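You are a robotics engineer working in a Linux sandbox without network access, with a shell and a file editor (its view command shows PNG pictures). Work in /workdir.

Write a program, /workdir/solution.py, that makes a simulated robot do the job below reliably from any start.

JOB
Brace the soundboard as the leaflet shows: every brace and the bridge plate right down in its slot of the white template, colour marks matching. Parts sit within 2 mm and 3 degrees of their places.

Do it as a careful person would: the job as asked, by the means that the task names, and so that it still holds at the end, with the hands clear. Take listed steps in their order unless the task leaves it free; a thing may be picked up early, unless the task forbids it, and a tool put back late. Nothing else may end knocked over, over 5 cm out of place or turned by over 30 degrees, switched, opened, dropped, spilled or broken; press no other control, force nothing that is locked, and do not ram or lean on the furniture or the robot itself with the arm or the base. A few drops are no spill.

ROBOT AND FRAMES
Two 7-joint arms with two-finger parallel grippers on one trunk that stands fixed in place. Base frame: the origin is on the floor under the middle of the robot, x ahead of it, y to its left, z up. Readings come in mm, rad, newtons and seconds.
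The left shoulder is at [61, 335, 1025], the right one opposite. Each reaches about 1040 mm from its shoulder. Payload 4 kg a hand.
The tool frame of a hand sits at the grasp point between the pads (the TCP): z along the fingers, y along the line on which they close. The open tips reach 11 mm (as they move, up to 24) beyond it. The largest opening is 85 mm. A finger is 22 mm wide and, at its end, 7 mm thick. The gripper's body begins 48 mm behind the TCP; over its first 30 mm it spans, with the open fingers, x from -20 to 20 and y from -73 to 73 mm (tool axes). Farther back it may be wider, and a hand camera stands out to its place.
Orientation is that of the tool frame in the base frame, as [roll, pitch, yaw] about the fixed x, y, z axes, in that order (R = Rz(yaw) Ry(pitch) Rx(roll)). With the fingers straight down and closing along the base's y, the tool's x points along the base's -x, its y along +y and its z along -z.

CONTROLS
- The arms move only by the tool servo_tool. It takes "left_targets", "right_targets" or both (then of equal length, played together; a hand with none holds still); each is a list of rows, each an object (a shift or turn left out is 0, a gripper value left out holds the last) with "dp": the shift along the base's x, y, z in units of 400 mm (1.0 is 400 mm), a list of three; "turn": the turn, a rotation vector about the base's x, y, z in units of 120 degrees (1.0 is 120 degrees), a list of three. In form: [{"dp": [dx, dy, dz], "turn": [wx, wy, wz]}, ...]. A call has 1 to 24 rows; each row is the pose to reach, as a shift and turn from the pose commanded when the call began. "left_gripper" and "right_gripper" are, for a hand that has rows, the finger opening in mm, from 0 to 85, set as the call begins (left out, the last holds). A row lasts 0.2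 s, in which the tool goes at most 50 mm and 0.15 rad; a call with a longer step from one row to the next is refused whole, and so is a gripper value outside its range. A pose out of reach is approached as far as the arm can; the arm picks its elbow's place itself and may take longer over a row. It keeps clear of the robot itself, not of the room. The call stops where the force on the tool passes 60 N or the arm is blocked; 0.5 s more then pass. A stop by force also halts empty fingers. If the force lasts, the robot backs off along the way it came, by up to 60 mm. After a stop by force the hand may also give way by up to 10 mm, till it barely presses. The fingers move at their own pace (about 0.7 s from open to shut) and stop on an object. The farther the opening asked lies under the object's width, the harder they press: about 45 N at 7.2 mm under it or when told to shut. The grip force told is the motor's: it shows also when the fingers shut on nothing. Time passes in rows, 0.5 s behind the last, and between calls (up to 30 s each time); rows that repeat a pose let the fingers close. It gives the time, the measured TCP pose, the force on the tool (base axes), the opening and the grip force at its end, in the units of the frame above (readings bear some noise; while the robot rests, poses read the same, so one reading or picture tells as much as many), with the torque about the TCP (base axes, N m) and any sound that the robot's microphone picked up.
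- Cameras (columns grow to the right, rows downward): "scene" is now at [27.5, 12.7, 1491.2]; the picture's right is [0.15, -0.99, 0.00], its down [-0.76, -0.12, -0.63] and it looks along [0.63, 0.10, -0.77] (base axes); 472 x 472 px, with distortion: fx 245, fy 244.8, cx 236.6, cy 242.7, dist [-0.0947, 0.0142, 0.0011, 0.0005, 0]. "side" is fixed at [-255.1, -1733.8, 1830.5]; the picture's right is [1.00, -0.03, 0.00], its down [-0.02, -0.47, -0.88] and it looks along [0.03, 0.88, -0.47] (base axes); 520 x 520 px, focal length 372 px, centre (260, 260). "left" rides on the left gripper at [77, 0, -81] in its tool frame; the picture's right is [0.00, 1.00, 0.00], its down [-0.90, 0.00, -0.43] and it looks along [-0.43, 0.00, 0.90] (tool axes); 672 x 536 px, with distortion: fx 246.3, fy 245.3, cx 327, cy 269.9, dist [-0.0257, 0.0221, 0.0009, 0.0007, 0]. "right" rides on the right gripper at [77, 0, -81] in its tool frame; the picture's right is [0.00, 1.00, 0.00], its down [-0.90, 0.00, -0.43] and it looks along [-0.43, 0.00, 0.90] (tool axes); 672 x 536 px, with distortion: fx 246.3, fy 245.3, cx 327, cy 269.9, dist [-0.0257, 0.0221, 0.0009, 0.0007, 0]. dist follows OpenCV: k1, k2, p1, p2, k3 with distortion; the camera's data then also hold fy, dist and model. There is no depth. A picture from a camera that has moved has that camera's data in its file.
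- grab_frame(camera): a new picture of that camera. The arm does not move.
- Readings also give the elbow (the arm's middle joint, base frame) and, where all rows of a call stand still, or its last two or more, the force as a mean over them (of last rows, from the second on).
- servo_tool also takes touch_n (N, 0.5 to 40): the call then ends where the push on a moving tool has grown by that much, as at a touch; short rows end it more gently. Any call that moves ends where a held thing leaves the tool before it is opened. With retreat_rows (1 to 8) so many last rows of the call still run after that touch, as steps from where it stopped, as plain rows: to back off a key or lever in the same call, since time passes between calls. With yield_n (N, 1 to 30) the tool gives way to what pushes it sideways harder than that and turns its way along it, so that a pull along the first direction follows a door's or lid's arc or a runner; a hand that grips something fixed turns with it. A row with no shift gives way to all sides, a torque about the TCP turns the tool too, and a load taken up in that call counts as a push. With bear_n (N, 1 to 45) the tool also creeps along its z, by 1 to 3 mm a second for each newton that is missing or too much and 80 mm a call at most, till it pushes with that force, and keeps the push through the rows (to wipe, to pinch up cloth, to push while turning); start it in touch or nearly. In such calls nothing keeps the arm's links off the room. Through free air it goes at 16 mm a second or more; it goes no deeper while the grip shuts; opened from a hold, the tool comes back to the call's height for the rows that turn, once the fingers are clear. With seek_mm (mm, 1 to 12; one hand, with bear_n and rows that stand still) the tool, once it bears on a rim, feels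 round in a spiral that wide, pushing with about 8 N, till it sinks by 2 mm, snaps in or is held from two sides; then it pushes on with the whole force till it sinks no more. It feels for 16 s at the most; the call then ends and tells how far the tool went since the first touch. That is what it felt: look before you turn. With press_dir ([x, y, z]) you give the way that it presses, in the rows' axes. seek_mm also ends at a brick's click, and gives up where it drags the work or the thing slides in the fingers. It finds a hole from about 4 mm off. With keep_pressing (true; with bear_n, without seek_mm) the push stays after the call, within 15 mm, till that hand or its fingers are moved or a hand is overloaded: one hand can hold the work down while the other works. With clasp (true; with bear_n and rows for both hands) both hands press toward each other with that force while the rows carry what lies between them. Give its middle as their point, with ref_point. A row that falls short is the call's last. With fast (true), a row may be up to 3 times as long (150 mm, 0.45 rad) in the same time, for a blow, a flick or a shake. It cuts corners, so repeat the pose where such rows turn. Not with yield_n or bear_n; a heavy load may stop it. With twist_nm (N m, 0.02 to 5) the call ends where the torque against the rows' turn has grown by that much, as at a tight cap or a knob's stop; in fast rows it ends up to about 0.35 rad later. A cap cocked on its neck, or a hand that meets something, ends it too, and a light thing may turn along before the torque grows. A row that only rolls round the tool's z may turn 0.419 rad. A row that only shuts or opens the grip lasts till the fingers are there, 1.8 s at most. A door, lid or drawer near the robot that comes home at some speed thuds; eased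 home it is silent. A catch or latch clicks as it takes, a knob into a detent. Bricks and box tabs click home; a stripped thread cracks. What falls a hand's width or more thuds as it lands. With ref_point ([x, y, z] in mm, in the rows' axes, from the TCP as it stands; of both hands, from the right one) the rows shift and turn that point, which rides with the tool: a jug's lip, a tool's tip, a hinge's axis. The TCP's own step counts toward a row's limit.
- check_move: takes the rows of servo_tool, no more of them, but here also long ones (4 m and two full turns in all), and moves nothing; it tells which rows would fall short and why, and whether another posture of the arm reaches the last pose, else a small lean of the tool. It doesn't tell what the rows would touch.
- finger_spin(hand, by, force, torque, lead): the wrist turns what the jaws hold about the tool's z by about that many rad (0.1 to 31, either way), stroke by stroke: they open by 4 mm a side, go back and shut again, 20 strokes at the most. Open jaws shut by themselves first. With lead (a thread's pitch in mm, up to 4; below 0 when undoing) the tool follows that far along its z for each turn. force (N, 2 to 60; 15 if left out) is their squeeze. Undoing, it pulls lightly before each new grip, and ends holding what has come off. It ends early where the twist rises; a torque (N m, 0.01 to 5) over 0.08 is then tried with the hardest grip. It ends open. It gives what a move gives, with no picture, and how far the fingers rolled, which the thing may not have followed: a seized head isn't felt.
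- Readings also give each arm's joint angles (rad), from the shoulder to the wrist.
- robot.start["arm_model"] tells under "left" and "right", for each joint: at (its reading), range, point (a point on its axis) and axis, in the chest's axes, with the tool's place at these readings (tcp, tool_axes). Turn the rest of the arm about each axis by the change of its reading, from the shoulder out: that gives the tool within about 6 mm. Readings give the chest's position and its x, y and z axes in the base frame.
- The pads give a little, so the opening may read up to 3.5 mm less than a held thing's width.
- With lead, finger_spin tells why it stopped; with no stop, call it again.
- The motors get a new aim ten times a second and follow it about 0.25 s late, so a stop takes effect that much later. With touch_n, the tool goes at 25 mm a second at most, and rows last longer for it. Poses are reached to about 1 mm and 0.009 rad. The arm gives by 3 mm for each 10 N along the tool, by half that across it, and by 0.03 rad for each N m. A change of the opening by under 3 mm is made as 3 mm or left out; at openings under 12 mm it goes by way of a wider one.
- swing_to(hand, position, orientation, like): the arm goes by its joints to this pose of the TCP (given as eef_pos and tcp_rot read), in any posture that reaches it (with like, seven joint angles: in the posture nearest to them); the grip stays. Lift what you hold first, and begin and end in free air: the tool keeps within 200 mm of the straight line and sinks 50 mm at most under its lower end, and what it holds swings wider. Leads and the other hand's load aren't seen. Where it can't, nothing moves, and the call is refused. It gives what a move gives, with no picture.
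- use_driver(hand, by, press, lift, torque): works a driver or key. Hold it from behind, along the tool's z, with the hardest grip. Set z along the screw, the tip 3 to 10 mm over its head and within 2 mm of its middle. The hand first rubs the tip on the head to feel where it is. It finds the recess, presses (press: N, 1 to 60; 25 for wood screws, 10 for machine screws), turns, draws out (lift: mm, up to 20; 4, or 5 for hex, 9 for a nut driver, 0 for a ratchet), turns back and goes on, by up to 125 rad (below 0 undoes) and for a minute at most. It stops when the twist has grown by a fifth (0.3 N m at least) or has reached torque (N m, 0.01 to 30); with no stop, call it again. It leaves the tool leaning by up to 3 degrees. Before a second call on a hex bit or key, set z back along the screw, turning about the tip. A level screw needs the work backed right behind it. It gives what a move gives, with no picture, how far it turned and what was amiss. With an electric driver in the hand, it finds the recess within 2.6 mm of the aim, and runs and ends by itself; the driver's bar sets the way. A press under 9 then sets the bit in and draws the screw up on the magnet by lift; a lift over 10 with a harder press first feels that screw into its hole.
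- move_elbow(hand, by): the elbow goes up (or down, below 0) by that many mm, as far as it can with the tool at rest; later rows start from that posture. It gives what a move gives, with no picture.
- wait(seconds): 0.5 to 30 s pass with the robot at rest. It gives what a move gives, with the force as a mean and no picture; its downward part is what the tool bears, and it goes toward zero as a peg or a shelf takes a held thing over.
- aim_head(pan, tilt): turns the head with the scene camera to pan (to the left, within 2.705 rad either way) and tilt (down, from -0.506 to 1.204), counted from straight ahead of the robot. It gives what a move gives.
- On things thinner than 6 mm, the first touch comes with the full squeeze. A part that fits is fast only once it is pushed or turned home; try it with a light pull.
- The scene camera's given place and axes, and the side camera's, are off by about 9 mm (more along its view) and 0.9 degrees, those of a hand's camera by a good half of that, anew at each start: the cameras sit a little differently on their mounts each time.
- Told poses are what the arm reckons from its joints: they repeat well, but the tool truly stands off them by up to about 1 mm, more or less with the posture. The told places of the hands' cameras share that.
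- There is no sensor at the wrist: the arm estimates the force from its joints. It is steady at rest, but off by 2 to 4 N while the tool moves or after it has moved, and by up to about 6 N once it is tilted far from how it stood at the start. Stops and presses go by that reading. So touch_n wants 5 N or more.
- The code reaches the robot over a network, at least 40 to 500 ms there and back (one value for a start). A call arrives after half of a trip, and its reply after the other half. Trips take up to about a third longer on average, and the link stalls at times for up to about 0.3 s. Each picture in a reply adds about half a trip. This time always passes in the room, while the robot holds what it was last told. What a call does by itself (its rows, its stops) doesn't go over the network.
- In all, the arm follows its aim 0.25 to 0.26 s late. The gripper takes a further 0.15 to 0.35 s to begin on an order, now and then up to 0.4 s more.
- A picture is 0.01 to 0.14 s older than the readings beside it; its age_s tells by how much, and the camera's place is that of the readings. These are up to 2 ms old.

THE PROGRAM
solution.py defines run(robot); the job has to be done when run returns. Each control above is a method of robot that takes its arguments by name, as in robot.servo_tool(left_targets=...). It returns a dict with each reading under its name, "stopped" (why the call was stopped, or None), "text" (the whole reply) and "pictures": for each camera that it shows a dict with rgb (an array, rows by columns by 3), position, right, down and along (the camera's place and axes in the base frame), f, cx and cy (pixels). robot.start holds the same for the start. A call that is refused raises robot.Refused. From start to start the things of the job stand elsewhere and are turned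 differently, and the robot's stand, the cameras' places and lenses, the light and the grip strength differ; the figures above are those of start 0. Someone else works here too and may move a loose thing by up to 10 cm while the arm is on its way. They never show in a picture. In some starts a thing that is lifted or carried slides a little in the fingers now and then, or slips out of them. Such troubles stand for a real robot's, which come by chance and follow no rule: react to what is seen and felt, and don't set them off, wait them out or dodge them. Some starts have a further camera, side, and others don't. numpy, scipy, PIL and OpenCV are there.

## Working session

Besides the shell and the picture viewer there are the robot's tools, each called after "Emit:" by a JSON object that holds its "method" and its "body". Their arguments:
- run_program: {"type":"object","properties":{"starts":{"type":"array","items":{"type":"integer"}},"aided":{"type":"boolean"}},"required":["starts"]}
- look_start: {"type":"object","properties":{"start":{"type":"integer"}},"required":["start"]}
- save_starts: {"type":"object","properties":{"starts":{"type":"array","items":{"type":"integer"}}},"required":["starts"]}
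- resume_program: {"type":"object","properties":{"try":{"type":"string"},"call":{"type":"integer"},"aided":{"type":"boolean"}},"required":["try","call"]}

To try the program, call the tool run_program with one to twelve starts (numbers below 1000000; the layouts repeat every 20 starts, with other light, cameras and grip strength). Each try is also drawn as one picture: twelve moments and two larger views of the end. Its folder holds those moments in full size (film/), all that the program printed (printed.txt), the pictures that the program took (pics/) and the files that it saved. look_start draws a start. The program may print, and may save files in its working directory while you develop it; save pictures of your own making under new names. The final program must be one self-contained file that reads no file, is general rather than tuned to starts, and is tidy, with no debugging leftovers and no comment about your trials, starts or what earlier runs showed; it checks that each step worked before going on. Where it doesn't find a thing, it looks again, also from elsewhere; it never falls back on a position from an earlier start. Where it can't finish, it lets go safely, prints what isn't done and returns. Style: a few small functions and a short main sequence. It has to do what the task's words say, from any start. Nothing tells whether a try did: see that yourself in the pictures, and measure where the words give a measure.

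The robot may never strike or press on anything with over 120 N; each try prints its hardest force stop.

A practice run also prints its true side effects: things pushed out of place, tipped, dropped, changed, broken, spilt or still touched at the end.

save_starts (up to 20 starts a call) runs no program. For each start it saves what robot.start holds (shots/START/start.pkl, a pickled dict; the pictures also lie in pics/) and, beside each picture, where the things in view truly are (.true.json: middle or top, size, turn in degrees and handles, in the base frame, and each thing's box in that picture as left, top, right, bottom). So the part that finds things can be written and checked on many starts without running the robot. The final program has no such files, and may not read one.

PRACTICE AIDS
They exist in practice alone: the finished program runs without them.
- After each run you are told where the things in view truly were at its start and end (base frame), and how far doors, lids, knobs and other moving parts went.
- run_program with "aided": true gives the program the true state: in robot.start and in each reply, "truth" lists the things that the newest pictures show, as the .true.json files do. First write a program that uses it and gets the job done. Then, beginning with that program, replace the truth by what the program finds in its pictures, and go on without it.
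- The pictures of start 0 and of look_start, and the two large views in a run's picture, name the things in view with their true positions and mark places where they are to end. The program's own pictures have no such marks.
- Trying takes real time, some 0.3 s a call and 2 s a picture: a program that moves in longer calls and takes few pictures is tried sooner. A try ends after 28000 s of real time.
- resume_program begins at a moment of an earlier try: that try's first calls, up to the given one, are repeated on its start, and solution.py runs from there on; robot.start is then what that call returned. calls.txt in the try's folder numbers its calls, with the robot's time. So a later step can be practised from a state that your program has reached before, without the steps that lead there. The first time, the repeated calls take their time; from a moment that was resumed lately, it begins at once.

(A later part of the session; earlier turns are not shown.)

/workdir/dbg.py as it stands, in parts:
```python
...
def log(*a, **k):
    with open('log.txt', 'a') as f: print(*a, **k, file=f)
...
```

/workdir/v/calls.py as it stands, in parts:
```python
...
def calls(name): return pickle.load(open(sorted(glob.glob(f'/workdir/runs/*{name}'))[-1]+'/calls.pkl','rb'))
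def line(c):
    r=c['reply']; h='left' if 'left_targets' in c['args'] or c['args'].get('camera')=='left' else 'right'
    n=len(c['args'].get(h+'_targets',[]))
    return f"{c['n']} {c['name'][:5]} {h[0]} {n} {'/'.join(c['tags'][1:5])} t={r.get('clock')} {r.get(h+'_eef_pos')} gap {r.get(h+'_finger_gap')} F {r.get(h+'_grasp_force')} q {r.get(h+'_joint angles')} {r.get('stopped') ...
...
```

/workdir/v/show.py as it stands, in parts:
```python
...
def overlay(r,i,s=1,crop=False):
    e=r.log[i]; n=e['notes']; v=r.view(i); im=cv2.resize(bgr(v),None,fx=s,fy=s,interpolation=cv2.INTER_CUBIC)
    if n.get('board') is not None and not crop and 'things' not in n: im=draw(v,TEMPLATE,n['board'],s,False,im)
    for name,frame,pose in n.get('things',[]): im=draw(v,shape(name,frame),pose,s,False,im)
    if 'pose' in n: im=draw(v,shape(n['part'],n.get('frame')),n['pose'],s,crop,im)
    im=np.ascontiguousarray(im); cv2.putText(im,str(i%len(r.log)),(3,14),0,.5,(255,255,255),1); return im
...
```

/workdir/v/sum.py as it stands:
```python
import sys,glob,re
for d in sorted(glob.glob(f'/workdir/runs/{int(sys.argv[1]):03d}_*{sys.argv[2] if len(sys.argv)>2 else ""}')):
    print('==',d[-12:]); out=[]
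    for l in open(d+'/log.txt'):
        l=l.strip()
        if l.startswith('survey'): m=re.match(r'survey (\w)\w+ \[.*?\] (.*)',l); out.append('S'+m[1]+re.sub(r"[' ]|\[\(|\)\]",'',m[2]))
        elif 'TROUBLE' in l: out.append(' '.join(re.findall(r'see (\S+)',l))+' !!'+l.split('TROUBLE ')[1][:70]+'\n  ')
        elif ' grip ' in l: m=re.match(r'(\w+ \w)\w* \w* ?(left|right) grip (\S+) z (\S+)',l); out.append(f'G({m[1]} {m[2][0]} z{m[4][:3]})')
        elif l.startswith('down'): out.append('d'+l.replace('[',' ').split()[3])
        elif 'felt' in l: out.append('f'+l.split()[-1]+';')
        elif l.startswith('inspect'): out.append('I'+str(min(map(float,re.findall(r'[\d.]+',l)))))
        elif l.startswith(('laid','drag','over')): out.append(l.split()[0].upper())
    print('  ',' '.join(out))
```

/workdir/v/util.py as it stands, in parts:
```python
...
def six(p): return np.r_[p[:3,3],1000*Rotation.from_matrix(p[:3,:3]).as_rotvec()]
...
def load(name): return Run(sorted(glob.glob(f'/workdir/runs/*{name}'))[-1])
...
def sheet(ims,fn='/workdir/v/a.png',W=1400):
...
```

```bash
cd /workdir; python v/sum.py 26; cat runs/026_start133/log.txt | head -60; cat v/show.py v/calls.py v/util.py
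```

```text
== 026_start122
   Sr6 Sl6 G(bridge p r z757) f-0.31; G(red c l z740) d1.55 f-0.44; G(blue c r z740)  !!SABOTAGE
   Srbluecr~,496,-126,776 Srbluecr~,495,-126,778 G(blue c r z775) OVER LAID G(blue c l z740) d1.44 f-0.76; G(thick u r z740)  !!SABOTAGE
   Srthicku,464,-355,740 Srthicku,464,-354,741 G(thick u r z740) d1.77 f0.30; G(long t l z739) d1.32 f-0.82; G(short t l z740) d1.3 f-0.79; G(short b r z740) d1.35 f0.06; G(short b r z740) d1.38 f-0.60; G(short b r z740) d2.46 f-0.11; G(short b l z740) d0.61 f-0.65; G(short b l z740) d1.9 f-0.64; G(short b l z740)  !!SABOTAGE
   Slshortb,604,244,741 Slshortb,604,244,742 G(short b l z742) d1.21 f-0.31; I0.84
== 026_start124
   Sr6 Sl6 G(bridge p r z757) f-0.55; G(red c l z740)  !!SABOTAGE
   Slredcro~,559,79,769 Slredcro~,559,79,769 G(red c l z766) OVER LAID G(red c l z740)  !!the left arm stopped: it fell short
   Slredcro,499,41,768 Slredcro,499,41,768 1.00 !!the left arm stopped: it fell short
   Slredcro,500,41,768 Slredcro,500,41,768 1.00 !!the left arm stopped: it fell short
   Slredcro,500,41,768 Slredcro,500,41,768 1.00 !!the left arm stopped: it fell short
   Slredcro,500,41,768 Slredcro,500,41,768 1.00 !!the left arm stopped: it fell short
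   Slredcro,500,41,768 Slredcro,500,41,768 1.00 !!the left arm stopped: it fell short
   Slredcro,500,42,767 Slredcro,500,41,768 1.00 !!the left arm stopped: it fell short
   Slredcro,499,41,768 Slredcro,500,41,768 1.00 !!the left arm stopped: it fell short
   Slredcro,500,41,768 Slredcro,499,41,768 1.00 !!the left arm stopped: it fell short
   Slredcro,500,41,768 Slredcro,500,41,768 1.00 !!the left arm stopped: it fell short
   Slredcro,499,41,768 Slredcro,500,41,768 1.00 !!the left arm stopped: it fell short
   Slredcro,499,41,768 Slredcro,500,41,768 1.00 !!the left arm stopped: it fell short
  
== 026_start126
   Sr6 Sl6 G(bridge p r z756) f-0.19; G(red c l z740) d1.2 f-0.62; G(blue c r z739)  !!SABOTAGE
   Srbluecr,606,-87,768 Srbluecr,606,-88,772 G(blue c r z767) LAID G(blue c r z739) d0.88 f-0.34; G(thick u r z739)  !!SABOTAGE
   Srthicku~,562,-276,740 Srthicku~,562,-276,740 G(thick u r z739) OVER LAID G(thick u l z739) d2.28 f0.22; G(long t l z740)  !!SABOTAGE
   Sllongto~,571,223,769 Sllongto~,571,222,768 G(long t l z767) OVER LAID G(long t r z739)  !!SABOTAGE
   Srlongto~,604,-56,768 Srlongto~,604,-56,768 G(long t r z767) OVER LAID G(long t l z740) d1.21 f-0.80; G(short t l z740) d1.71 f-0.96; G(short b l z740) d1.15 f-0.77; G(short b r z739) d1.28 f-0.13; 1.00 0.48 !!the short brace is no longer where it was seen
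   Srshortb,433,-397,740 Srshortb,433,-397,740 G(short b r z740) d1.65 f0.18; G(short b r z740) d1.88 f-0.41; G(short b l z740) d1.19 f-0.49; G(short b l z739) d1.86 f-0.56; I0.81
== 026_start129
   Sr6 Sl6 G(bridge p r z757) f-0.06; G(red c l z740) d1.77 f-0.86; G(blue c r z740) d1.58 f-0.50; G(thick u r z740) d1.97 f0.17; G(long t l z739)  !!SABOTAGE
   Sllongto,569,289,755 Sllongto,569,288,756 G(long t l z753) LAID G(long t l z739) d1.26 f-0.48; G(short t l z741) d0.73 f-0.99; G(short b l z740) d1.2 f-0.76; G(short b r z739)  !!SABOTAGE
   Srshortb~,371,-328,741 Srshortb~,372,-328,741 G(short b r z740) OVER LAID G(short b l z739) d1.47 f-0.73; G(short b l z740) d2.41 f-0.32; G(short b l z740)  !!the left arm stopped: stopped in row 13 (left hand): the held thing le
   Slshortb,494,166,772 Sl[] Slshortb,494,165,774 Slshortb,494,166,774 0.54 !!the short brace is no longer where it was seen
   Slshortb,494,166,773 Sl[] Slshortb,495,165,775 Slshortb,494,166,773 0.79 0.52 !!the short brace is no longer where it was seen
   Slshortb,494,166,774 Sl[] Slshortb,494,165,775 Sl[] Sl[] Sr[] Sl[] Srshortb~,499,-369,749 Sr[] G(short b r z740) d1.61 f-0.08; Sr[] Srshortb,495,166,773 Slshortb,494,166,773 0.83 0.48 !!the short brace is no longer where it was seen
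   Slshortb,494,166,773 Sl[] Sl[] Sl[] Sr[] Sl[] Sr[] G(short b r z740) d1.47 f-0.55; Sr[] Srshortb~,496,165,772 Slshortb,494,166,773 0.75 0.48 !!the short brace is no longer where it was seen
   Slshortb,494,166,773 Sl[] Slshortb,493,155,773 Slshortb,494,166,773 0.42 !!the short brace is no longer where it was seen
   Slshortb,495,165,775),(shortb~,791,1,740 Sl[] Slshortb,494,165,774 Slshortb,494,165,772 0.54 !!the short brace is no longer where it was seen
   Sl[] Slshortb~,776,-154,740),(shortb~,782,-93,740 Sr[] Sl[] Sr[] Sl[] Sr[] Sr0 Sl0 Sl[] Slshortb,494,166,775 Sl[] Sl[] Sr[] Sl[] Sr[] Sr0 Sl0 Sl[] Sl[] Sl[] Sr[] Sl[] Sr[] Sr0 Sl0
== 026_start133
   Sr6 Sl6 G(bridge p r z757)  !!SABOTAGE
   Slbridge,406,170,767 Slbridge,406,170,768 0.97 0.94 !!the bridge plate is not between the fingers
   Slbridge,406,173,767 Slbridge,406,172,768 0.85 0.85 !!the bridge plate is not between the fingers
   Slbridge,406,174,767 Slbridge,406,174,767 0.85 0.76 !!the bridge plate is not between the fingers
   Slbridge,406,176,768 Slbridge,406,176,767 1.00 0.99 !!the bridge plate is not between the fingers
   Slbridge,406,179,767 Slbridge,406,179,767 1.00 1.00 !!the bridge plate is not between the fingers
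   Slbridge,406,181,767 Slbridge,406,181,767 1.00 1.00 !!the bridge plate is not between the fingers
   Slbridge,404,185,766 Sl[] Slbridge,404,185,767 Sl[] Sl[] Sr[] Sl[] Sr[] Sr5 Sl6 Sl[] Slbridge,405,185,767 Sl[] Sl[] Sr[] Sl[] Sr[] Sr5 Sl6 Sl[] Slbridge,404,185,766 Sl[] Sl[] Sr[] Sl[] Sr[] Sr5 Sl6
== 026_start138
   Sr6 Sl6 G(bridge p r z756)  !!SABOTAGE
   Srbridge,628,-270,754 Srbridge,627,-270,754 0.82 0.69 !!the bridge plate is not between the fingers
   Srbridge,628,-270,754 Srbridge,628,-270,754 0.82 0.66 !!the bridge plate is not between the fingers
   Srbridge,628,-270,754 Srbridge,628,-270,754 0.86 0.72 !!the bridge plate is not between the fingers
   Srbridge,632,-271,754 Srbridge,633,-271,754 0.86 0.87 !!the bridge plate is not between the fingers
   Srbridge,633,-272,754 Srbridge,633,-272,754 0.93 0.78 !!the bridge plate is not between the fingers
   Srbridge,638,-274,752 Srbridge,638,-274,754 G(bridge p r z753)  !!SABOTAGE
   Srbridge,594,-115,767 Srbridge,594,-115,767 0.98 0.93 !!the bridge plate is not between the fingers
   Srbridge,593,-113,766 Srbridge,593,-113,767 0.98 0.96 !!the bridge plate is not between the fingers
   Srbridge,590,-109,766 Srbridge,590,-109,766 G(bridge p r z765)  !!SABOTAGE
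   Srbridge,557,15,767 Srbridge,557,15,766 0.93 0.93 !!the bridge plate is not between the fingers
   Srbridge,556,27,766 Srbridge,556,26,766 0.82 0.91 !!the bridge plate is not between the fingers
   Slbridge,556,29,767 Slbridge,556,29,767 0.89 0.91 !!the bridge plate is not between the fingers
   Slbridge,555,31,767 Slbridge,555,31,768),(bridge,225,441,739 0.89 0.93 !!the bridge plate is not between the fingers
  
survey right [ 431.94 -202.83  739.94] 6
survey left [431.94 497.17 739.94] 6
  see 0.81 [ 0.03  0.3   0.04 -0.    0.04 -3.5 ]  see 0.81 [ 1.02  0.32  0.06  0.    0.09 -0.49]
  bridge plate right grip 0.85 z 757.1 gap 28.0 F 21 [ 0.09 -0.08  0.55] [ 0.3  -0.12  0.   -0.02 -0.45  4.55]
TROUBLE SABOTAGE
survey left [413.88 159.53 739.94] [('bridge ', 406, 170, 767)]
survey left [405.98 170.06 739.94] [('bridge ', 406, 170, 768)]
  see 0.97 [  0.32   0.15   1.59 108.59 -19.46   0.76]  see 0.94 [ 0.21  0.23 -0.06 72.02  7.36 -0.46]TROUBLE the bridge plate is not between the fingers
survey left [385.83 146.13 739.94] [('bridge ', 406, 173, 767)]
survey left [406.18 172.59 739.94] [('bridge ', 406, 172, 768)]
  see 0.85 [  0.49   0.18   4.95 133.45 -35.65   0.01]  see 0.85 [  0.09   0.12   0.27  57.47 -20.33  -2.34]TROUBLE the bridge plate is not between the fingers
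survey left [422.19 191.66 739.94] [('bridge ', 406, 174, 767)]
survey left [406.06 173.86 739.94] [('bridge ', 406, 174, 767)]
  see 0.85 [  0.92   0.16   6.04 185.99 -40.09   1.58]  see 0.76 [  0.19   0.     1.26  81.41 -23.64  -3.37]TROUBLE the bridge plate is not between the fingers
survey left [384.24 160.88 739.94] [('bridge ', 406, 176, 768)]
survey left [406.1  175.8  739.94] [('bridge ', 406, 176, 767)]
  see 1.00 [ 0.22  0.08 -0.49 36.4  13.24  1.8 ]  see 0.99 [-0.01  0.17  0.87 21.54 14.72  0.79]TROUBLE the bridge plate is not between the fingers
survey left [422.49 182.32 739.94] [('bridge ', 406, 179, 767)]
survey left [405.77 178.59 739.94] [('bridge ', 406, 179, 767)]
  see 1.00 [-0.04 -0.22 -0.73 23.75  4.61 -0.45]  see 1.00 [-0.08  0.1   1.19 45.71 18.21  0.46]TROUBLE the bridge plate is not between the fingers
survey left [383.24 162.3  739.94] [('bridge ', 406, 181, 767)]
survey left [406.27 180.55 739.94] [('bridge ', 406, 181, 767)]
  see 1.00 [ 0.01 -0.01 -1.29 43.14  7.79  0.23]  see 1.00 [ 0.02  0.03  0.87 26.35  6.99  1.73]TROUBLE the bridge plate is not between the fingers
survey left [427.84 182.55 739.94] [('bridge ', 404, 185, 766)]
survey left [404.   185.02 739.94] []
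survey left [408.17 147.17 739.94] [('bridge ', 404, 185, 767)]
survey left [404.37 184.64 739.94] []
survey left [424.78 495.49 739.94] []
survey right [ 428.43 -232.6   739.94] []
survey left [325.98 378.64 739.94] []
survey right [289.51 -90.41 739.94] []
survey right [ 431.94 -202.83  739.94] 5
survey left [431.94 497.17 739.94] 6
survey left [417.46 488.87 739.94] []
survey left [388.72 146.09 739.94] [('bridge ', 405, 185, 767)]
survey left [404.84 184.64 739.94] []
survey left [449.08 490.43 739.94] []
survey right [ 449.33 -242.43  739.94] []
survey left [331.05 361.73 739.94] []
survey right [320.16 -81.24 739.94] []
survey right [ 431.94 -202.83  739.94] 5
survey left [431.94 497.17 739.94] 6
survey left [417.79 477.08 739.94] []
survey left [408.97 123.03 739.94] [('bridge ', 404, 185, 766)]
survey left [404.27 184.83 739.94] []
survey left [412.39 478.1  739.94] []
survey right [ 417.36 -200.03  739.94] []
survey left [290.66 374.73 739.94] []
survey right [ 317.5  -115.01  739.94] []
survey right [ 431.94 -202.83  739.94] 5
survey left [431.94 497.17 739.94] 6
from util import *
PARTS={p.name:p for p,_ in JOB}
def shape(name,frame):
    p=PARTS[name]
    return p if frame is None or frame[2,2]>.5 else p.lying(int(np.sign(frame[2,1])))
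def overlay(r,i,s=1,crop=False):
    e=r.log[i]; n=e['notes']; v=r.view(i); im=cv2.resize(bgr(v),None,fx=s,fy=s,interpolation=cv2.INTER_CUBIC)
    if n.get('board') is not None and not crop and 'things' not in n: im=draw(v,TEMPLATE,n['board'],s,False,im)
    for name,frame,pose in n.get('things',[]): im=draw(v,shape(name,frame),pose,s,False,im)
    if 'pose' in n: im=draw(v,shape(n['part'],n.get('frame')),n['pose'],s,crop,im)
    im=np.ascontiguousarray(im); cv2.putText(im,str(i%len(r.log)),(3,14),0,.5,(255,255,255),1); return im
if __name__=='__main__':
    r=load(sys.argv[1]); a=sys.argv[2:]
    if not a: print(' '.join(f"{i}:{e['tags'][0][:4]}{'/'+e['notes']['part'][:7] if 'part' in e['notes'] else ''}" for i,e in enumerate(r.log)))
    else:
        crop=a[0]=='c'; sheet([overlay(r,int(i),2 if crop else 1,crop) for i in a[crop:]])
from util import *
def calls(name): return pickle.load(open(sorted(glob.glob(f'/workdir/runs/*{name}'))[-1]+'/calls.pkl','rb'))
def line(c):
    r=c['reply']; h='left' if 'left_targets' in c['args'] or c['args'].get('camera')=='left' else 'right'
    n=len(c['args'].get(h+'_targets',[]))
    return f"{c['n']} {c['name'][:5]} {h[0]} {n} {'/'.join(c['tags'][1:5])} t={r.get('clock')} {r.get(h+'_eef_pos')} gap {r.get(h+'_finger_gap')} F {r.get(h+'_grasp_force')} q {r.get(h+'_joint angles')} {r.get('stopped')}"
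if __name__=='__main__':
    C=calls(sys.argv[1])
    for c in C[int(sys.argv[2]):int(sys.argv[3]) if len(sys.argv)>3 else None]: print(line(c))
import sys,pickle,glob,json,os
sys.path.insert(0,'/workdir')
from lib import *
from PIL import Image
np.set_printoptions(precision=2,suppress=True,linewidth=200)
def six(p): return np.r_[p[:3,3],1000*Rotation.from_matrix(p[:3,:3]).as_rotvec()]
def rundir(n): return glob.glob(f'/workdir/runs/{n:03d}_*') if isinstance(n,int) else glob.glob(f'/workdir/runs/*{n}')[-1:]
class Run:
    def __init__(s,d):
        s.d=d; s.log=pickle.load(open(d+'/views.pkl','rb'))
        s.files=sorted([f for f in glob.glob(d+'/pics/*.png') if not os.path.basename(f).startswith('000')],key=lambda f:int(os.path.basename(f).split('_')[0]))
        if len(s.files)!=len(s.log): print('mismatch',len(s.files),len(s.log))
        s.start=int(d.split('start')[-1].split('_')[0])
    def view(s,i,mount=None):
        e=s.log[i]; pic=dict(e['pic'],rgb=np.array(Image.open(s.files[i]).convert('RGB')))
        v=View(pic,e['mount'] if mount is None else mount,e['tool'],e['gap']); v.index=i; return v
    def list(s):
        for i,e in enumerate(s.log): print(i,os.path.basename(s.files[i]),e['tags'],e['tool'][:3,3],round(np.degrees(heading(e['tool']))),e['gap'],list(e['notes']))
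def load(name): return Run(sorted(glob.glob(f'/workdir/runs/*{name}'))[-1])
def layout(s):
    T={}
    for f in glob.glob(f'/workdir/shots/{s%20}/pics/*.true.json'):
        for t in json.load(open(f))['things']: T[(t['name'],tuple(t['centre']))]=t
    return list(T.values())
def bgr(v): return np.ascontiguousarray(v.rgb.astype(np.uint8)[...,::-1])
def draw(v,th,pose,s=3,crop=True,im=None):
    E=v.find_edges(th,pose,2); P,w=E.points,E.trust; q=v.pixels(moved(pose,P))
    if im is None: im=cv2.resize(bgr(v),None,fx=s,fy=s,interpolation=cv2.INTER_CUBIC)
    for a,ww in zip(q,w): cv2.circle(im,tuple(np.int32((a+.5)*s)),1,(0,255,0) if ww>.2 else (0,0,255),-1)
    if not crop or not len(q): return im
    lo=np.int32(np.maximum(q.min(0)-14,0)*s); hi=np.int32((q.max(0)+14)*s); return im[lo[1]:hi[1],lo[0]:hi[0]]
def sheet(ims,fn='/workdir/v/a.png',W=1400):
    rows=[];x=0;cur=[]
    for i in ims:
        i=i[:,:W]
        if i.ndim==2: i=np.dstack([i]*3)
        if x+i.shape[1]>W: rows.append(cur);cur=[];x=0
        cur.append(i);x+=i.shape[1]
    rows.append(cur); out=[]
    for r in rows:
        R=np.zeros((max(i.shape[0] for i in r),W,3),np.uint8);x=0
        for i in r: R[:i.shape[0],x:x+i.shape[1]]=np.clip(i,0,255);x+=i.shape[1]
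        out.append(R)
    cv2.imwrite(fn,np.vstack(out))
NAMES={'red-m':RED,'blue-m':BLUE,'thick':THICK,'long t':LONG_BAR,'short t':SHORT_BAR,'short b':SHORT,'rosew':PLATE}
def part_of(t):
    for k,p in NAMES.items():
        if t['name'].startswith(k): return p
```

```bash
cd /workdir/v; python - <<'E'
from calls import *
C=calls('026_start124')
k=[i for i,c in enumerate(C) if 'let_go' in c['tags']]
print(k[:12])
i=[j for j in k if j>k[0]+20][0]
for c in C[i-8:i+3]: print(line(c)); 
print(C[i-1]['reply']['text'])
j=[j for j in k if j>i+10][0]
for c in C[j-8:j+2]: print(line(c)); 
print(C[j-1]['reply']['text'])
E
```

```text
[129, 130, 204, 205, 206, 207, 231, 232, 256, 257, 281, 282]
197 grab_ l 0 pick/insert/work_on/<lambda> t=None None gap None F None q None None
198 servo l 1 play/go/locate/pick t=370.4 [429.1, 32.5, 794.2] gap 19.9 F 0.0 q [0.953, 0.731, 0.433, 1.756, 2.707, -0.747, -1.866] None
199 servo l 5 play/go/pick/insert t=372.2 [428.7, 33.1, 766.9] gap 19.9 F 0.0 q [0.93, 0.78, 0.396, 1.77, 2.686, -0.681, -1.848] None
200 servo l 1 play/set_gap/grip/pick t=373.8 [428.4, 32.9, 767.0] gap 8.2 F 42.9 q [0.93, 0.78, 0.396, 1.772, 2.686, -0.681, -1.848] None
201 wait r 0 insert/work_on/<lambda>/persist t=375.1 [399.7, -560.0, 1009.2] gap 19.9 F 0.0 q [-0.145, 0.307, 0.614, 1.663, -0.192, 1.236, 2.367] None
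202 grab_ l 0 insert/work_on/<lambda>/persist t=None None gap None F None q None None
203 servo l 2 play/go/travel/travel t=376.7 [429.1, 33.0, 814.4] gap 8.2 F 42.8 q [0.969, 0.696, 0.457, 1.744, 2.724, -0.796, -1.878] None
204 servo l 20 play/go/travel/travel t=381.1 [499.0, 41.8, 813.3] gap 8.2 F 43.3 q [1.227, 1.538, 1.881, 1.569, 1.6, -1.876, -3.056] None
205 wait r 0 rest/let_go/persist/fit_part t=382.4 [399.7, -559.9, 1009.2] gap 19.9 F 0.0 q [-0.145, 0.307, 0.614, 1.663, -0.192, 1.236, 2.367] None
206 servo l 20 play/slide/feel_down/let_go t=385.3 [499.0, 41.6, 795.3] gap 8.2 F 42.8 q [1.244, 1.506, 1.782, 1.581, 1.635, -1.775, -3.058] stopped in row 10 (left hand): the force on the tool changed by as much as was asked; the commanded pose now lies on the row's line, as far along as the tool got
207 servo l 1 play/set_gap/let_go/persist t=386.7 [499.0, 41.6, 795.3] gap 19.5 F 0.1 q [1.244, 1.506, 1.782, 1.581, 1.635, -1.775, -3.058] None
clock: 381.1
left_eef_pos: [499.0, 41.8, 813.3]
left_tcp_rot: [3.138, -0.005, 0.267]
left_contact_force: [-2.3, 0.6, -2.1]
left_wrist_torque: [-0.06, -0.25, 0.04]
left_finger_gap: 8.2
left_grasp_force: 43.3
left_joint angles: [1.227, 1.538, 1.881, 1.569, 1.6, -1.876, -3.056]
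left_elbow: [215.1, -62.1, 1033.1]
left hand out of reach, approached as far as the arm can: row 14 (row 14: joint 7 at its end (1 is at the shoulder); short by 3.0 mm and 0.07 rad)
right_eef_pos: [399.7, -559.9, 1009.2]
right_tcp_rot: [3.142, -0.009, 1.567]
right_contact_force: [-0.8, 0.5, 0.1]
right_wrist_torque: [0.0, 0.01, -0.2]
right_finger_gap: 19.9
right_grasp_force: 0.2
right_joint angles: [-0.145, 0.307, 0.614, 1.663, -0.192, 1.236, 2.367]
right_elbow: [188.2, -355.0, 1425.0]
left joints allow a turn about the tool's z of: [6.109, 0.0]
chest position: [-0.0, 0.0, 1024.8]
chest axes: [[1.0, 0.0, 0.0], [0.0, 1.0, 0.0], [0.0, 0.0, 1.0]]
head pan, tilt: [0.14, 0.925]
224 grab_ l 0 survey/search/find/work_on t=None None gap None F None q None None
225 servo l 3 play/go/travel/travel t=412.5 [499.7, 30.4, 995.4] gap 0.0 F 34.6 q [1.227, 0.981, 1.588, 1.265, 2.142, -1.751, -1.477] None
226 wait r 0 survey/search/find/work_on t=413.8 [399.7, -560.0, 1009.2] gap 19.9 F 0.0 q [-0.145, 0.307, 0.614, 1.663, -0.192, 1.236, 2.367] None
227 grab_ l 0 survey/search/find/work_on t=None None gap None F None q None None
228 servo l 14 play/go/travel/travel t=422.2 [451.1, 27.7, 898.0] gap 19.9 F 0.1 q [1.302, 1.449, 2.049, 1.583, 1.721, -2.042, -3.06] None
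229 wait r 0 pick/lay_out/work_on/<lambda> t=423.5 [399.7, -560.0, 1009.2] gap 19.9 F 0.0 q [-0.145, 0.307, 0.613, 1.663, -0.192, 1.236, 2.367] None
230 grab_ l 0 pick/lay_out/work_on/<lambda> t=None None gap None F None q None None
231 servo l 3 play/go/locate/pick t=425.4 [479.4, 37.4, 846.7] gap 19.9 F 0.1 q [1.225, 1.573, 2.044, 1.562, 1.587, -2.049, -3.061] None
232 wait r 0 rest/let_go/persist/fit_part t=426.7 [399.7, -559.9, 1009.2] gap 19.9 F 0.0 q [-0.145, 0.307, 0.613, 1.663, -0.192, 1.236, 2.367] None
233 servo l 3 play/slide/let_go/persist t=428.1 [478.6, 36.8, 886.8] gap 19.9 F 0.1 q [1.227, 1.478, 2.044, 1.52, 1.667, -2.053, -3.063] None
clock: 425.4
left_eef_pos: [479.4, 37.4, 846.7]
left_tcp_rot: [-3.124, 0.007, 0.265]
left_contact_force: [-3.2, -0.8, 0.3]
left_wrist_torque: [0.24, -0.43, 0.07]
left_finger_gap: 19.9
left_grasp_force: 0.1
left_joint angles: [1.225, 1.573, 2.044, 1.562, 1.587, -2.049, -3.061]
left_elbow: [216.2, -61.0, 1019.1]
left hand out of reach, approached as far as the arm can: row 3 (row 3: joint 6, 7 at its end (1 is at the shoulder); short by 30.0 mm and 0.017 rad)
right_eef_pos: [399.8, -559.9, 1009.3]
right_tcp_rot: [3.14, -0.009, 1.567]
right_contact_force: [-1.6, -1.0, -0.3]
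right_wrist_torque: [0.21, -0.17, -0.18]
right_finger_gap: 19.9
right_grasp_force: 0.1
right_joint angles: [-0.145, 0.305, 0.613, 1.663, -0.192, 1.236, 2.367]
right_elbow: [188.2, -355.0, 1425.0]
left joints allow a turn about the tool's z of: [6.109, 0.0]
chest position: [-0.0, 0.0, 1024.8]
chest axes: [[1.0, 0.0, 0.0], [0.0, 1.0, 0.0], [0.0, 0.0, 1.0]]
head pan, tilt: [0.14, 0.925]
```

```bash
cd /workdir/v; python show.py 026_start138; python show.py 026_start129; python show.py 026_start133 | cut -c1-600
```

```text
0:find 1:cali 2:cali 3:cali 4:cali 5:cali 6:view 7:view 8:view 9:cali 10:cali 11:cali 12:cali 13:cali 14:view 15:view 16:view 17:loca/bridge  18:loca/bridge  19:pick/bridge  20:view 21:view 22:view 23:view 24:view 25:view 26:loca/bridge  27:loca/bridge  28:pick 29:view 30:view 31:view 32:view 33:view 34:view 35:loca/bridge  36:loca/bridge  37:pick 38:view 39:view 40:view 41:view 42:view 43:view 44:loca/bridge  45:loca/bridge  46:pick 47:view 48:view 49:view 50:view 51:view 52:view 53:loca/bridge  54:loca/bridge  55:pick 56:view 57:view 58:view 59:view 60:view 61:view 62:loca/bridge  63:loca/bridge  64:pick 65:view 66:view 67:view 68:view 69:view 70:view 71:loca/bridge  72:loca/bridge  73:pick/bridge  74:view 75:view 76:view 77:view 78:view 79:view 80:loca/bridge  81:loca/bridge  82:pick 83:view 84:view 85:view 86:view 87:view 88:view 89:loca/bridge  90:loca/bridge  91:pick 92:view 93:view 94:view 95:view 96:view 97:view 98:loca/bridge  99:loca/bridge  100:pick/bridge  101:view 102:view 103:view 104:view 105:view 106:view 107:loca/bridge  108:loca/bridge  109:pick 110:view 111:view 112:view 113:view 114:view 115:view 116:loca/bridge  117:loca/bridge  118:pick 119:view 120:view 121:view 122:view 123:view 124:view 125:loca/bridge  126:loca/bridge  127:pick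 128:view 129:view 130:view 131:view 132:view 133:view 134:loca/bridge  135:loca/bridge  136:pick
0:find 1:cali 2:cali 3:cali 4:cali 5:cali 6:view 7:view 8:view 9:cali 10:cali 11:cali 12:cali 13:cali 14:view 15:view 16:view 17:loca/bridge  18:loca/bridge  19:pick/bridge  20:hove/bridge  21:hove 22:pres 23:loca/red cro 24:loca/red cro 25:pick/red cro 26:hove/red cro 27:hove 28:pres 29:loca/blue cr 30:loca/blue cr 31:pick/blue cr 32:hove/blue cr 33:hove 34:pres 35:loca/thick u 36:loca/thick u 37:pick/thick u 38:hove/thick u 39:hove 40:pres 41:loca/long to 42:loca/long to 43:pick/long to 44:view 45:view 46:view 47:view 48:view 49:view 50:loca/long to 51:loca/long to 52:pick/long to 53:loca/long to 54:loca/long to 55:pick/long to 56:hove/long to 57:hove 58:pres 59:loca/short t 60:loca/short t 61:pick/short t 62:hove/short t 63:hove 64:pres 65:loca/short b 66:loca/short b 67:pick/short b 68:hove/short b 69:hove 70:pres 71:loca/short b 72:loca/short b 73:pick/short b 74:view 75:view 76:view 77:view 78:view 79:view 80:loca/short b 81:loca/short b 82:pick/short b 83:hand 84:hand 85:loca/short b 86:loca/short b 87:pick/short b 88:hove/short b 89:hove 90:pres 91:loca/short b 92:loca/short b 93:pick/short b 94:hove/short b 95:hove 96:pres 97:loca/short b 98:loca/short b 99:pick/short b 100:view 101:view 102:view 103:view 104:view 105:view 106:view 107:view 108:view 109:view 110:view 111:view 112:loca/short b 113:view 114:view 115:view 116:view 117:view 118:view 119:view 120:view 121:view 122:view 123:view 124:view 125:loca/short b 126:loca/short b 127:view 128:view 129:view 130:view 131:view 132:view 133:view 134:view 135:view 136:view 137:view 138:view 139:view 140:view 141:view 142:view 143:view 144:view 145:view 146:view 147:view 148:view 149:view 150:view 151:view 152:view 153:view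 154:loca/short b 155:loca/short b 156:pick/short b 157:hove/short b 158:hove 159:pres 160:view 161:view 162:view 163:view 164:view 165:view 166:view 167:view 168:view 169:loca/short b 170:loca/short b 171:view 172:view 173:view 174:view 175:view 176:view 177:view 178:view 179:view 180:view 181:view 182:view 183:view 184:view 185:view 186:view 187:view 188:view 189:view 190:view 191:view 192:loca/short b 193:loca/short b 194:pick/short b 195:hove/short b 196:hove 197:pres 198:view 199:view 200:view 201:view 202:view 203:view 204:view 205:view 206:view 207:loca/short b 208:loca/short b 209:view 210:view 211:view 212:view 213:view 214:view 215:view 216:view 217:view 218:view 219:view 220:view 221:loca/short b 222:view 223:view 224:view 225:view 226:view 227:view 228:view 229:view 230:view 231:view 232:view 233:view 234:loca/short b 235:view 236:view 237:view 238:view 239:view 240:view 241:view 242:view 243:view 244:view 245:view 246:view 247:view 248:view 249:view 250:view 251:view 252:view 253:view 254:view 255:view 256:view 257:view 258:view 259:view 260:view 261:view 262:view 263:view 264:view 265:view 266:view 267:view 268:view 269:view 270:view 271:view 272:view 273:view 274:view 275:view 276:view 277:view 278:view 279:view 280:view 281:view 282:view 283:view 284:view 285:view 286:view 287:view 288:view 289:view 290:view 291:view 292:view 293:view 294:view 295:view 296:view 297:view 298:view 299:view 300:view 301:view 302:view 303:view 304:view 305:view 306:view 307:view 308:view 309:view 310:view 311:view 312:view
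0:find 1:cali 2:cali 3:cali 4:cali 5:cali 6:view 7:view 8:view 9:cali 10:cali 11:cali 12:cali 13:cali 14:view 15:view 16:view 17:loca/bridge  18:loca/bridge  19:pick/bridge  20:view 21:view 22:view 23:view 24:view 25:view 26:loca/bridge  27:loca/bridge  28:pick 29:view 30:view 31:view 32:view 33:view 34:view 35:loca/bridge  36:loca/bridge  37:pick 38:view 39:view 40:view 41:view 42:view 43:view 44:loca/bridge  45:loca/bridge  46:pick 47:view 48:view 49:view 50:view 51:view 52:view 53:loca/bridge  54:loca/bridge  55:pick 56:view 57:view 58:view 59:view 60:view 61:view 62:loca/bridge  63:loca/br
```

```bash
cd /workdir/v; python - <<'E'
from calls import *
C=calls('026_start124')
for c in C[150:200]:
    if c['name'] not in('wait','grab_frame'):
        r=c['reply']; h='left' if 'left_targets' in c['args'] or c['args'].get('hand')=='left' else 'right'
        print(c['n'],h[0],'/'.join(c['tags'][1:6]),r[h+'_eef_pos'],np.round(r[h+'_tcp_rot'],2),np.round(r[h+'_joint angles'],2))
E
python - <<'E'
import pickle
s=pickle.load(open('/workdir/shots/0/start.pkl','rb'))
for h in('left','right'):
    m=s['arm_model'][h]; print(h,{k:v for k,v in m.items() if k!='joints'} if isinstance(m,dict) and 'joints' in m else ''); 
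    for j in (m['joints'] if 'joints' in m else m): print(j)
E
```

```text
152 l play/go/travel/travel/locate [587.2, 57.4, 932.1] [-3.14  0.    1.16] [ 0.78  0.82  0.68  1.1  -0.49  1.37 -1.33]
153 l play/go/travel/travel/locate [600.3, 51.5, 899.0] [3.14 0.   2.53] [ 0.87  0.96  0.94  1.09 -0.73  1.41 -2.58]
156 l play/go/locate/pick/lay_out [553.4, 82.5, 814.0] [3.11 0.01 2.53] [ 0.97  0.96  0.94  1.47 -0.8   1.1  -2.42]
159 l play/go/locate/pick/lay_out [553.3, 82.9, 811.5] [ 3.12 -0.    2.53] [ 0.95  0.97  0.93  1.45 -0.8   1.12 -2.42]
160 l play/go/pick/lay_out/work_on [553.0, 83.5, 791.6] [ 3.12 -0.    2.53] [ 0.95  1.    0.91  1.47 -0.82  1.08 -2.4 ]
161 l play/set_gap/grip/pick/lay_out [553.5, 83.1, 791.8] [ 3.12 -0.    2.53] [ 0.94  1.    0.91  1.47 -0.82  1.08 -2.4 ]
164 l play/go/lay_out/work_on/<lambda> [553.4, 82.6, 816.5] [ 3.12 -0.    2.53] [ 0.95  0.96  0.93  1.45 -0.79  1.13 -2.42]
165 l play/go/travel/travel/hand_over [554.0, 82.6, 852.1] [ 3.12 -0.    2.53] [ 0.96  0.91  0.95  1.41 -0.74  1.19 -2.46]
166 l play/go/travel/travel/hand_over [562.6, 65.6, 851.8] [-2.82  0.    0.11] [ 0.82  0.98  0.49  1.05 -0.14  1.38 -0.56]
167 l play/go/travel/travel/hand_over [571.5, 47.9, 851.8] [-2.48  0.   -2.31] [ 0.42  0.62  0.04  2.    1.11 -0.25  0.74]
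168 l play/go/travel/travel/hand_over [575.6, 41.9, 851.7] [-2.36  0.    3.13] [ 0.09  0.84 -0.06  1.57  2.14 -0.91  0.6 ]
169 l play/go/travel/travel/hand_over [575.0, 42.0, 846.6] [-2.36  0.    3.13] [ 0.09  0.85 -0.07  1.58  2.13 -0.9   0.61]
170 r play/go/travel/hand_over/lay_out [574.9, -135.8, 941.4] [-2.46  0.    0.21] [ 0.14  0.74  0.26  1.36 -0.85  1.39  0.58]
171 r play/go/travel/hand_over/lay_out [600.9, -71.3, 931.1] [-2.36  0.    0.  ] [ 0.19  0.76  0.21  1.44 -1.03  1.2   0.49]
172 r play/slide/hand_over/lay_out/work_on [600.5, -7.8, 867.3] [-2.35  0.    0.  ] [ 0.28  0.87  0.17  1.45 -1.13  1.05  0.54]
175 r play/slide/hand_over/lay_out/work_on [600.7, 12.4, 846.1] [-2.36  0.    0.  ] [ 0.31  0.91  0.15  1.44 -1.16  1.    0.55]
176 r play/set_gap/grip/hand_over/lay_out [600.8, 11.9, 846.2] [-2.36  0.    0.  ] [ 0.31  0.91  0.15  1.45 -1.16  1.    0.55]
179 l play/set_gap/hand_over/lay_out/work_on [575.2, 42.1, 847.0] [-2.36  0.    3.13] [ 0.09  0.85 -0.07  1.58  2.13 -0.9   0.61]
180 l play/slide/hand_over/lay_out/work_on [575.9, 113.0, 918.2] [-2.36  0.    3.13] [-0.01  0.72 -0.01  1.55  2.23 -1.1   0.55]
181 l play/go/travel/park/use [575.5, 112.7, 929.1] [-2.36  0.    3.13] [-0.    0.7  -0.    1.54  2.24 -1.11  0.52]
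182 l play/go/travel/park/use [480.5, 354.6, 972.5] [-2.78  0.   -2.3 ] [ 0.04  0.22  0.4   1.95  2.61 -0.88 -0.18]
183 l play/go/travel/park/use [399.7, 560.5, 1009.5] [-3.14 -0.   -1.58] [-0.07  0.32  0.71  1.67  2.92 -1.24 -0.74]
184 r play/go/travel/travel/lay_out [490.7, 37.4, 832.7] [-2.87 -0.    1.01] [ 0.7   0.89  0.27  1.23 -0.48  1.22  0.71]
185 r play/go/travel/travel/lay_out [429.8, 51.2, 824.5] [-3.14  0.    1.57] [ 0.96  0.76  0.27  1.51 -0.23  0.91  0.96]
186 r play/go/travel/travel/lay_out [429.8, 50.9, 777.0] [-3.14  0.    1.57] [ 0.94  0.83  0.24  1.54 -0.25  0.81  0.97]
187 r play/slide/feel_down/lay_out/work_on [429.8, 51.1, 767.6] [-3.14  0.01  1.57] [ 0.94  0.85  0.24  1.53 -0.25  0.79  0.97]
188 r play/set_gap/lay_out/work_on/<lambda> [429.9, 51.0, 767.6] [-3.14  0.    1.57] [ 0.93  0.85  0.23  1.54 -0.25  0.78  0.97]
189 r play/go/lay_out/work_on/<lambda> [429.2, 50.5, 797.5] [-3.14 -0.    1.57] [ 0.94  0.8   0.24  1.53 -0.23  0.84  0.96]
190 r play/go/travel/park/use [429.4, 51.7, 929.1] [-3.14  0.    1.57] [ 0.96  0.63  0.28  1.38 -0.18  1.17  0.92]
191 r play/go/travel/park/use [399.0, -560.0, 1009.4] [ 3.14 -0.01  1.57] [-0.15  0.31  0.61  1.66 -0.2   1.24  2.37]
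192 l play/go/travel/travel/locate [429.4, 83.1, 870.8] [-3.14 -0.   -1.58] [ 0.92  0.55  0.48  1.79  2.82 -0.88 -1.85]
195 l play/go/locate/pick/insert [429.4, 32.5, 793.1] [ 3.14 -0.   -1.57] [ 0.95  0.74  0.43  1.75  2.71 -0.75 -1.87]
198 l play/go/locate/pick/insert [429.1, 32.5, 794.2] [ 3.14 -0.01 -1.57] [ 0.95  0.73  0.43  1.76  2.71 -0.75 -1.87]
199 l play/go/pick/insert/work_on [428.7, 33.1, 766.9] [ 3.14 -0.   -1.57] [ 0.93  0.78  0.4   1.77  2.69 -0.68 -1.85]
200 l play/set_gap/grip/pick/insert [428.4, 32.9, 767.0] [ 3.14 -0.01 -1.57] [ 0.93  0.78  0.4   1.77  2.69 -0.68 -1.85]
left 
at
range
point
axis
slides
tcp
tool_axes
right 
at
range
point
axis
slides
tcp
tool_axes
```

```bash
cd /workdir/v; python - <<'E'
from show import *
r=load('026_start129')
sheet([overlay(r,i,3,True) for i in (112,125,126,169,170,207,208,221,234)]+[overlay(r,112),overlay(r,126)])
E
```

```text
(no output)
```

View /workdir/v/a.png

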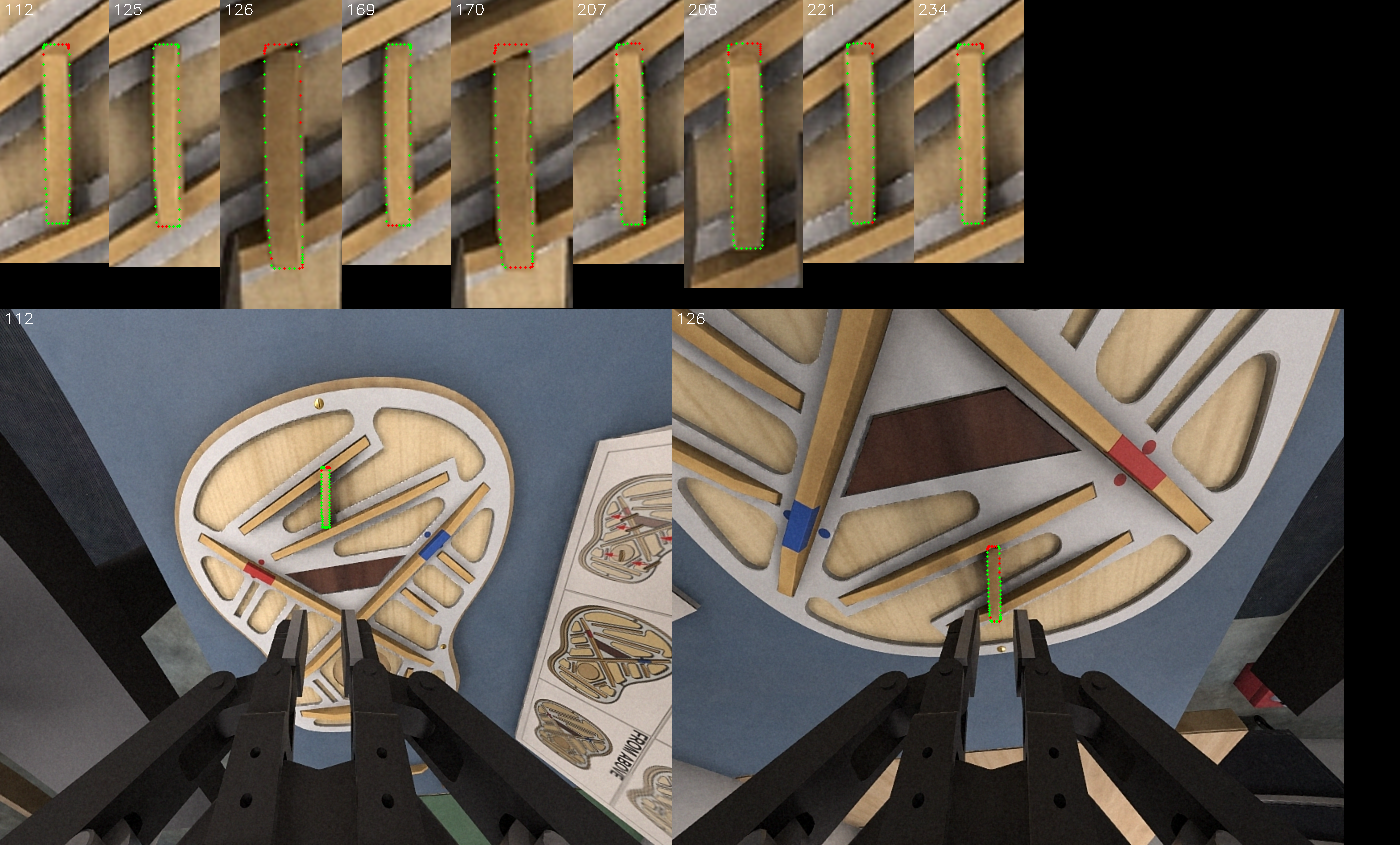

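```bash
cd /workdir/v; python - <<'E'
from show import *
r=load('026_start138'); q=load('026_start133')
def mid(im): return im[150:450,170:500]
sheet([mid(overlay(r,i)) for i in (27,28,72,73,81,82,108,109)]+[mid(overlay(q,i)) for i in (27,28,54,55)]+[overlay(q,i,2,True) for i in range(77,83)]+[mid(overlay(q,i)) for i in (77,78,79)])
from calls import *
for n in('026_start133','026_start138'):
  C=calls(n)
  for c in C:
    if c['name']=='servo_tool' and ('grip' in c['tags'][:4] or c['tags'][1:4]==['slide','feel_down','locate'] or c['tags'][2:4]==['slide','feel_down'] and c['tags'][4]=='locate'):
        r=c['reply']; h='left' if 'left_targets' in c['args'] else 'right'
        print(c['n'],c['tags'][3],r[h+'_eef_pos'],np.round(r[h+'_tcp_rot'],2),r[h+'_finger_gap'],r[h+'_contact_force'])
E
```

```text
78 feel_down [538.1, -247.1, 784.1] [-3.14  0.   -1.62] 0.0 [0.4, 0.8, 1.7]
82 grip [538.4, -247.3, 777.6] [-3.14  0.   -1.63] 28.0 [1.0, 1.8, 2.2]
121 feel_down [406.0, 168.8, 794.2] [ 3.08 -0.01 -3.09] 0.0 [0.8, -0.4, 0.9]
125 grip [406.4, 167.9, 793.7] [ 3.08 -0.   -3.1 ] 21.1 [0.8, -2.7, 2.8]
157 feel_down [405.7, 171.9, 794.3] [ 3.08  0.01 -3.11] 0.0 [1.3, 0.4, -1.0]
161 grip [406.8, 169.6, 793.4] [ 3.09  0.02 -3.11] 20.8 [-0.9, -2.2, 5.1]
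193 feel_down [406.5, 171.0, 794.4] [ 3.03  0.03 -3.11] 0.0 [1.1, -0.1, -0.2]
197 grip [405.5, 171.4, 793.8] [ 3.08  0.03 -3.12] 20.8 [0.6, -0.6, 2.1]
229 feel_down [405.5, 174.6, 794.3] [ 3.1  -0.01 -3.11] 0.0 [1.5, 0.0, 2.0]
233 grip [406.7, 175.7, 794.2] [ 3.11 -0.01 -3.12] 21.6 [-1.2, 0.5, 3.4]
265 feel_down [406.4, 177.2, 794.5] [ 3.08 -0.03 -3.11] 0.0 [0.9, -0.6, 0.4]
269 grip [407.0, 175.9, 793.4] [ 3.07 -0.01 -3.12] 21.1 [2.6, -1.3, 2.9]
301 feel_down [407.1, 179.6, 794.5] [ 3.1  -0.01 -3.11] 0.0 [0.7, 0.9, -0.2]
305 grip [406.7, 179.5, 794.2] [ 3.11 -0.   -3.12] 21.1 [1.5, -0.6, 3.4]
78 feel_down [708.0, -377.1, 783.3] [ 3.14  0.   -1.81] 0.0 [-0.6, 0.5, 1.2]
82 grip [708.3, -376.9, 776.4] [ 3.14  0.   -1.81] 28.0 [-0.4, 0.4, 0.6]
130 feel_down [628.3, -269.7, 781.5] [ 3.14  0.02 -2.17] 0.0 [0.9, -0.1, 2.5]
134 grip [628.3, -269.2, 781.5] [-3.14  0.02 -2.17] 20.8 [-0.3, -0.4, 2.6]
178 feel_down [629.1, -269.1, 781.4] [-3.14  0.   -2.15] 0.0 [-0.9, -0.1, 1.9]
182 grip [628.7, -269.9, 781.6] [-3.14  0.   -2.16] 20.8 [0.7, -0.6, 3.6]
226 feel_down [629.1, -271.3, 781.2] [ 3.14  0.03 -2.16] 0.0 [0.7, 1.5, 0.6]
230 grip [628.3, -271.1, 780.8] [-3.14  0.03 -2.16] 20.8 [-0.2, 0.9, 1.2]
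274 feel_down [633.3, -270.3, 781.3] [ 3.14  0.   -2.15] 0.0 [-1.4, -0.1, 1.5]
278 grip [633.6, -272.1, 781.3] [ 3.14  0.02 -2.16] 20.8 [-1.4, 0.0, 1.9]
322 feel_down [634.2, -271.8, 781.3] [ 3.14  0.   -2.15] 0.0 [0.1, 0.2, -0.5]
326 grip [634.3, -272.3, 780.9] [-3.14  0.02 -2.16] 20.8 [-1.3, -0.3, 4.1]
368 feel_down [637.5, -274.5, 781.7] [-3.14 -0.05 -2.15] 0.0 [-1.4, -0.2, 2.1]
372 grip [637.0, -274.7, 779.1] [-3.14 -0.05 -2.14] 28.0 [-1.3, 1.5, -1.9]
416 feel_down [595.9, -116.2, 793.9] [ 3.1  -0.02 -2.63] 0.0 [-0.4, 2.3, 0.6]
420 grip [596.6, -116.2, 793.1] [ 3.1  -0.01 -2.63] 20.8 [-1.5, -0.6, 2.6]
457 feel_down [595.0, -113.4, 793.9] [ 3.08 -0.02 -2.62] 0.0 [-1.8, 0.6, 2.5]
461 grip [594.5, -113.9, 793.5] [ 3.1  -0.01 -2.62] 20.4 [-0.9, -0.7, 0.3]
499 feel_down [587.4, -106.8, 793.4] [-3.04  0.   -2.66] 0.0 [-0.2, 1.5, 0.8]
503 grip [586.4, -107.4, 789.0] [-3.04 -0.01 -2.66] 28.0 [-2.3, 3.2, -0.5]
539 feel_down [526.3, 12.7, 793.5] [ 3.1   0.07 -3.09] 0.0 [-0.1, 0.3, 1.2]
543 grip [526.1, 11.1, 793.0] [ 3.05  0.11 -3.09] 21.2 [-2.0, 0.2, 1.4]
577 feel_down [557.9, 25.4, 794.3] [ 3.1  -0.02 -2.87] 0.0 [0.5, 0.4, 0.7]
581 grip [557.9, 25.9, 793.8] [ 3.09 -0.01 -2.87] 21.2 [1.4, 0.0, 3.0]
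615 feel_down [556.4, 28.6, 794.4] [ 3.1  -0.01 -2.86] 0.0 [-0.2, -0.2, 1.8]
619 grip [557.3, 27.4, 793.9] [ 3.1  -0.01 -2.87] 20.8 [0.2, -0.9, 3.2]
651 feel_down [556.6, 30.6, 794.4] [ 3.08 -0.02 -2.87] 0.0 [1.1, 1.1, 1.2]
655 grip [557.1, 29.2, 794.5] [ 3.11 -0.01 -2.87] 18.8 [-0.3, -0.3, 4.9]
```

View /workdir/v/a.png

```text
read_image /workdir/v/a.png failed: ret.returncode=1, ret.stderr=b'convert: the picture is 1400x7632 pixels; each side may be at most 4096\n'
```

```bash
cd /workdir/v; python - <<'E'
from show import *
from calls import *
C=calls('026_start133')
for c in C[112:128]:
    if c['name']=='servo_tool':
        r=c['reply']; h='left'
        print(c['n'],c['tags'][1:5],r[h+'_eef_pos'],np.round(r[h+'_tcp_rot'],2),r[h+'_finger_gap'],r[h+'_contact_force'],r['stopped'])
q=load('026_start133')
for i in (25,26,27):
    n=q.log[i]['notes']; print(i,[six(t[2]) for t in n.get('things',[])], six(n['pose']) if 'pose' in n else '', six(n['board']) if 'board' in n else '')
r=load('026_start138')
def mid(im): return im[150:450,170:500]
sheet([mid(overlay(r,i)) for i in (27,28,72,73,81,82,108,109)]+[mid(overlay(q,i)) for i in (27,28,54,55)]+[mid(overlay(q,i)) for i in (77,78,79)])
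E
```

```text
113 ['play', 'go', 'travel', 'travel'] [455.3, 172.5, 897.7] [-3.14 -0.   -3.1 ] 40.0 [-0.8, 0.0, -0.8] None
116 ['play', 'go', 'locate', 'pick'] [404.9, 167.7, 808.4] [ 3.04  0.02 -3.09] 40.0 [1.7, 0.5, -0.9] None
119 ['play', 'go', 'locate', 'pick'] [406.3, 169.2, 807.7] [ 3.08 -0.   -3.09] 40.0 [0.7, 1.4, -0.5] None
120 ['play', 'set_gap', 'locate', 'pick'] [405.6, 168.9, 807.3] [ 3.08 -0.01 -3.09] 0.0 [1.8, 0.6, 0.3] None
121 ['play', 'slide', 'feel_down', 'locate'] [406.0, 168.8, 794.2] [ 3.08 -0.01 -3.09] 0.0 [0.8, -0.4, 0.9] stopped in row 12 (left hand): the force on the tool changed by as much as was asked; the commanded pose now lies on the row's line, as far along as the tool got
122 ['play', 'go', 'locate', 'pick'] [405.3, 169.4, 806.5] [ 3.08 -0.01 -3.1 ] 0.0 [1.6, 0.9, -2.1] None
123 ['play', 'set_gap', 'locate', 'pick'] [405.3, 169.3, 806.4] [ 3.08 -0.01 -3.1 ] 40.0 [1.7, 0.6, -2.2] None
124 ['play', 'go', 'pick', 'insert'] [406.0, 169.3, 791.5] [ 3.08 -0.01 -3.1 ] 40.0 [2.5, -0.2, -1.8] None
125 ['play', 'set_gap', 'grip', 'pick'] [406.4, 167.9, 793.7] [ 3.08 -0.   -3.1 ] 21.1 [0.8, -2.7, 2.8] None
25 [array([405.94, 170.18, 767.59,  -6.41,  -1.36,  44.98])]  [  401.94   132.17   766.94    -0.      -0.   -1571.19]
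26 [] [406.24 170.36 769.18 102.6  -18.37  45.83] 
27 [] [406.13 170.42 767.53  65.42   7.62  44.52] 
```

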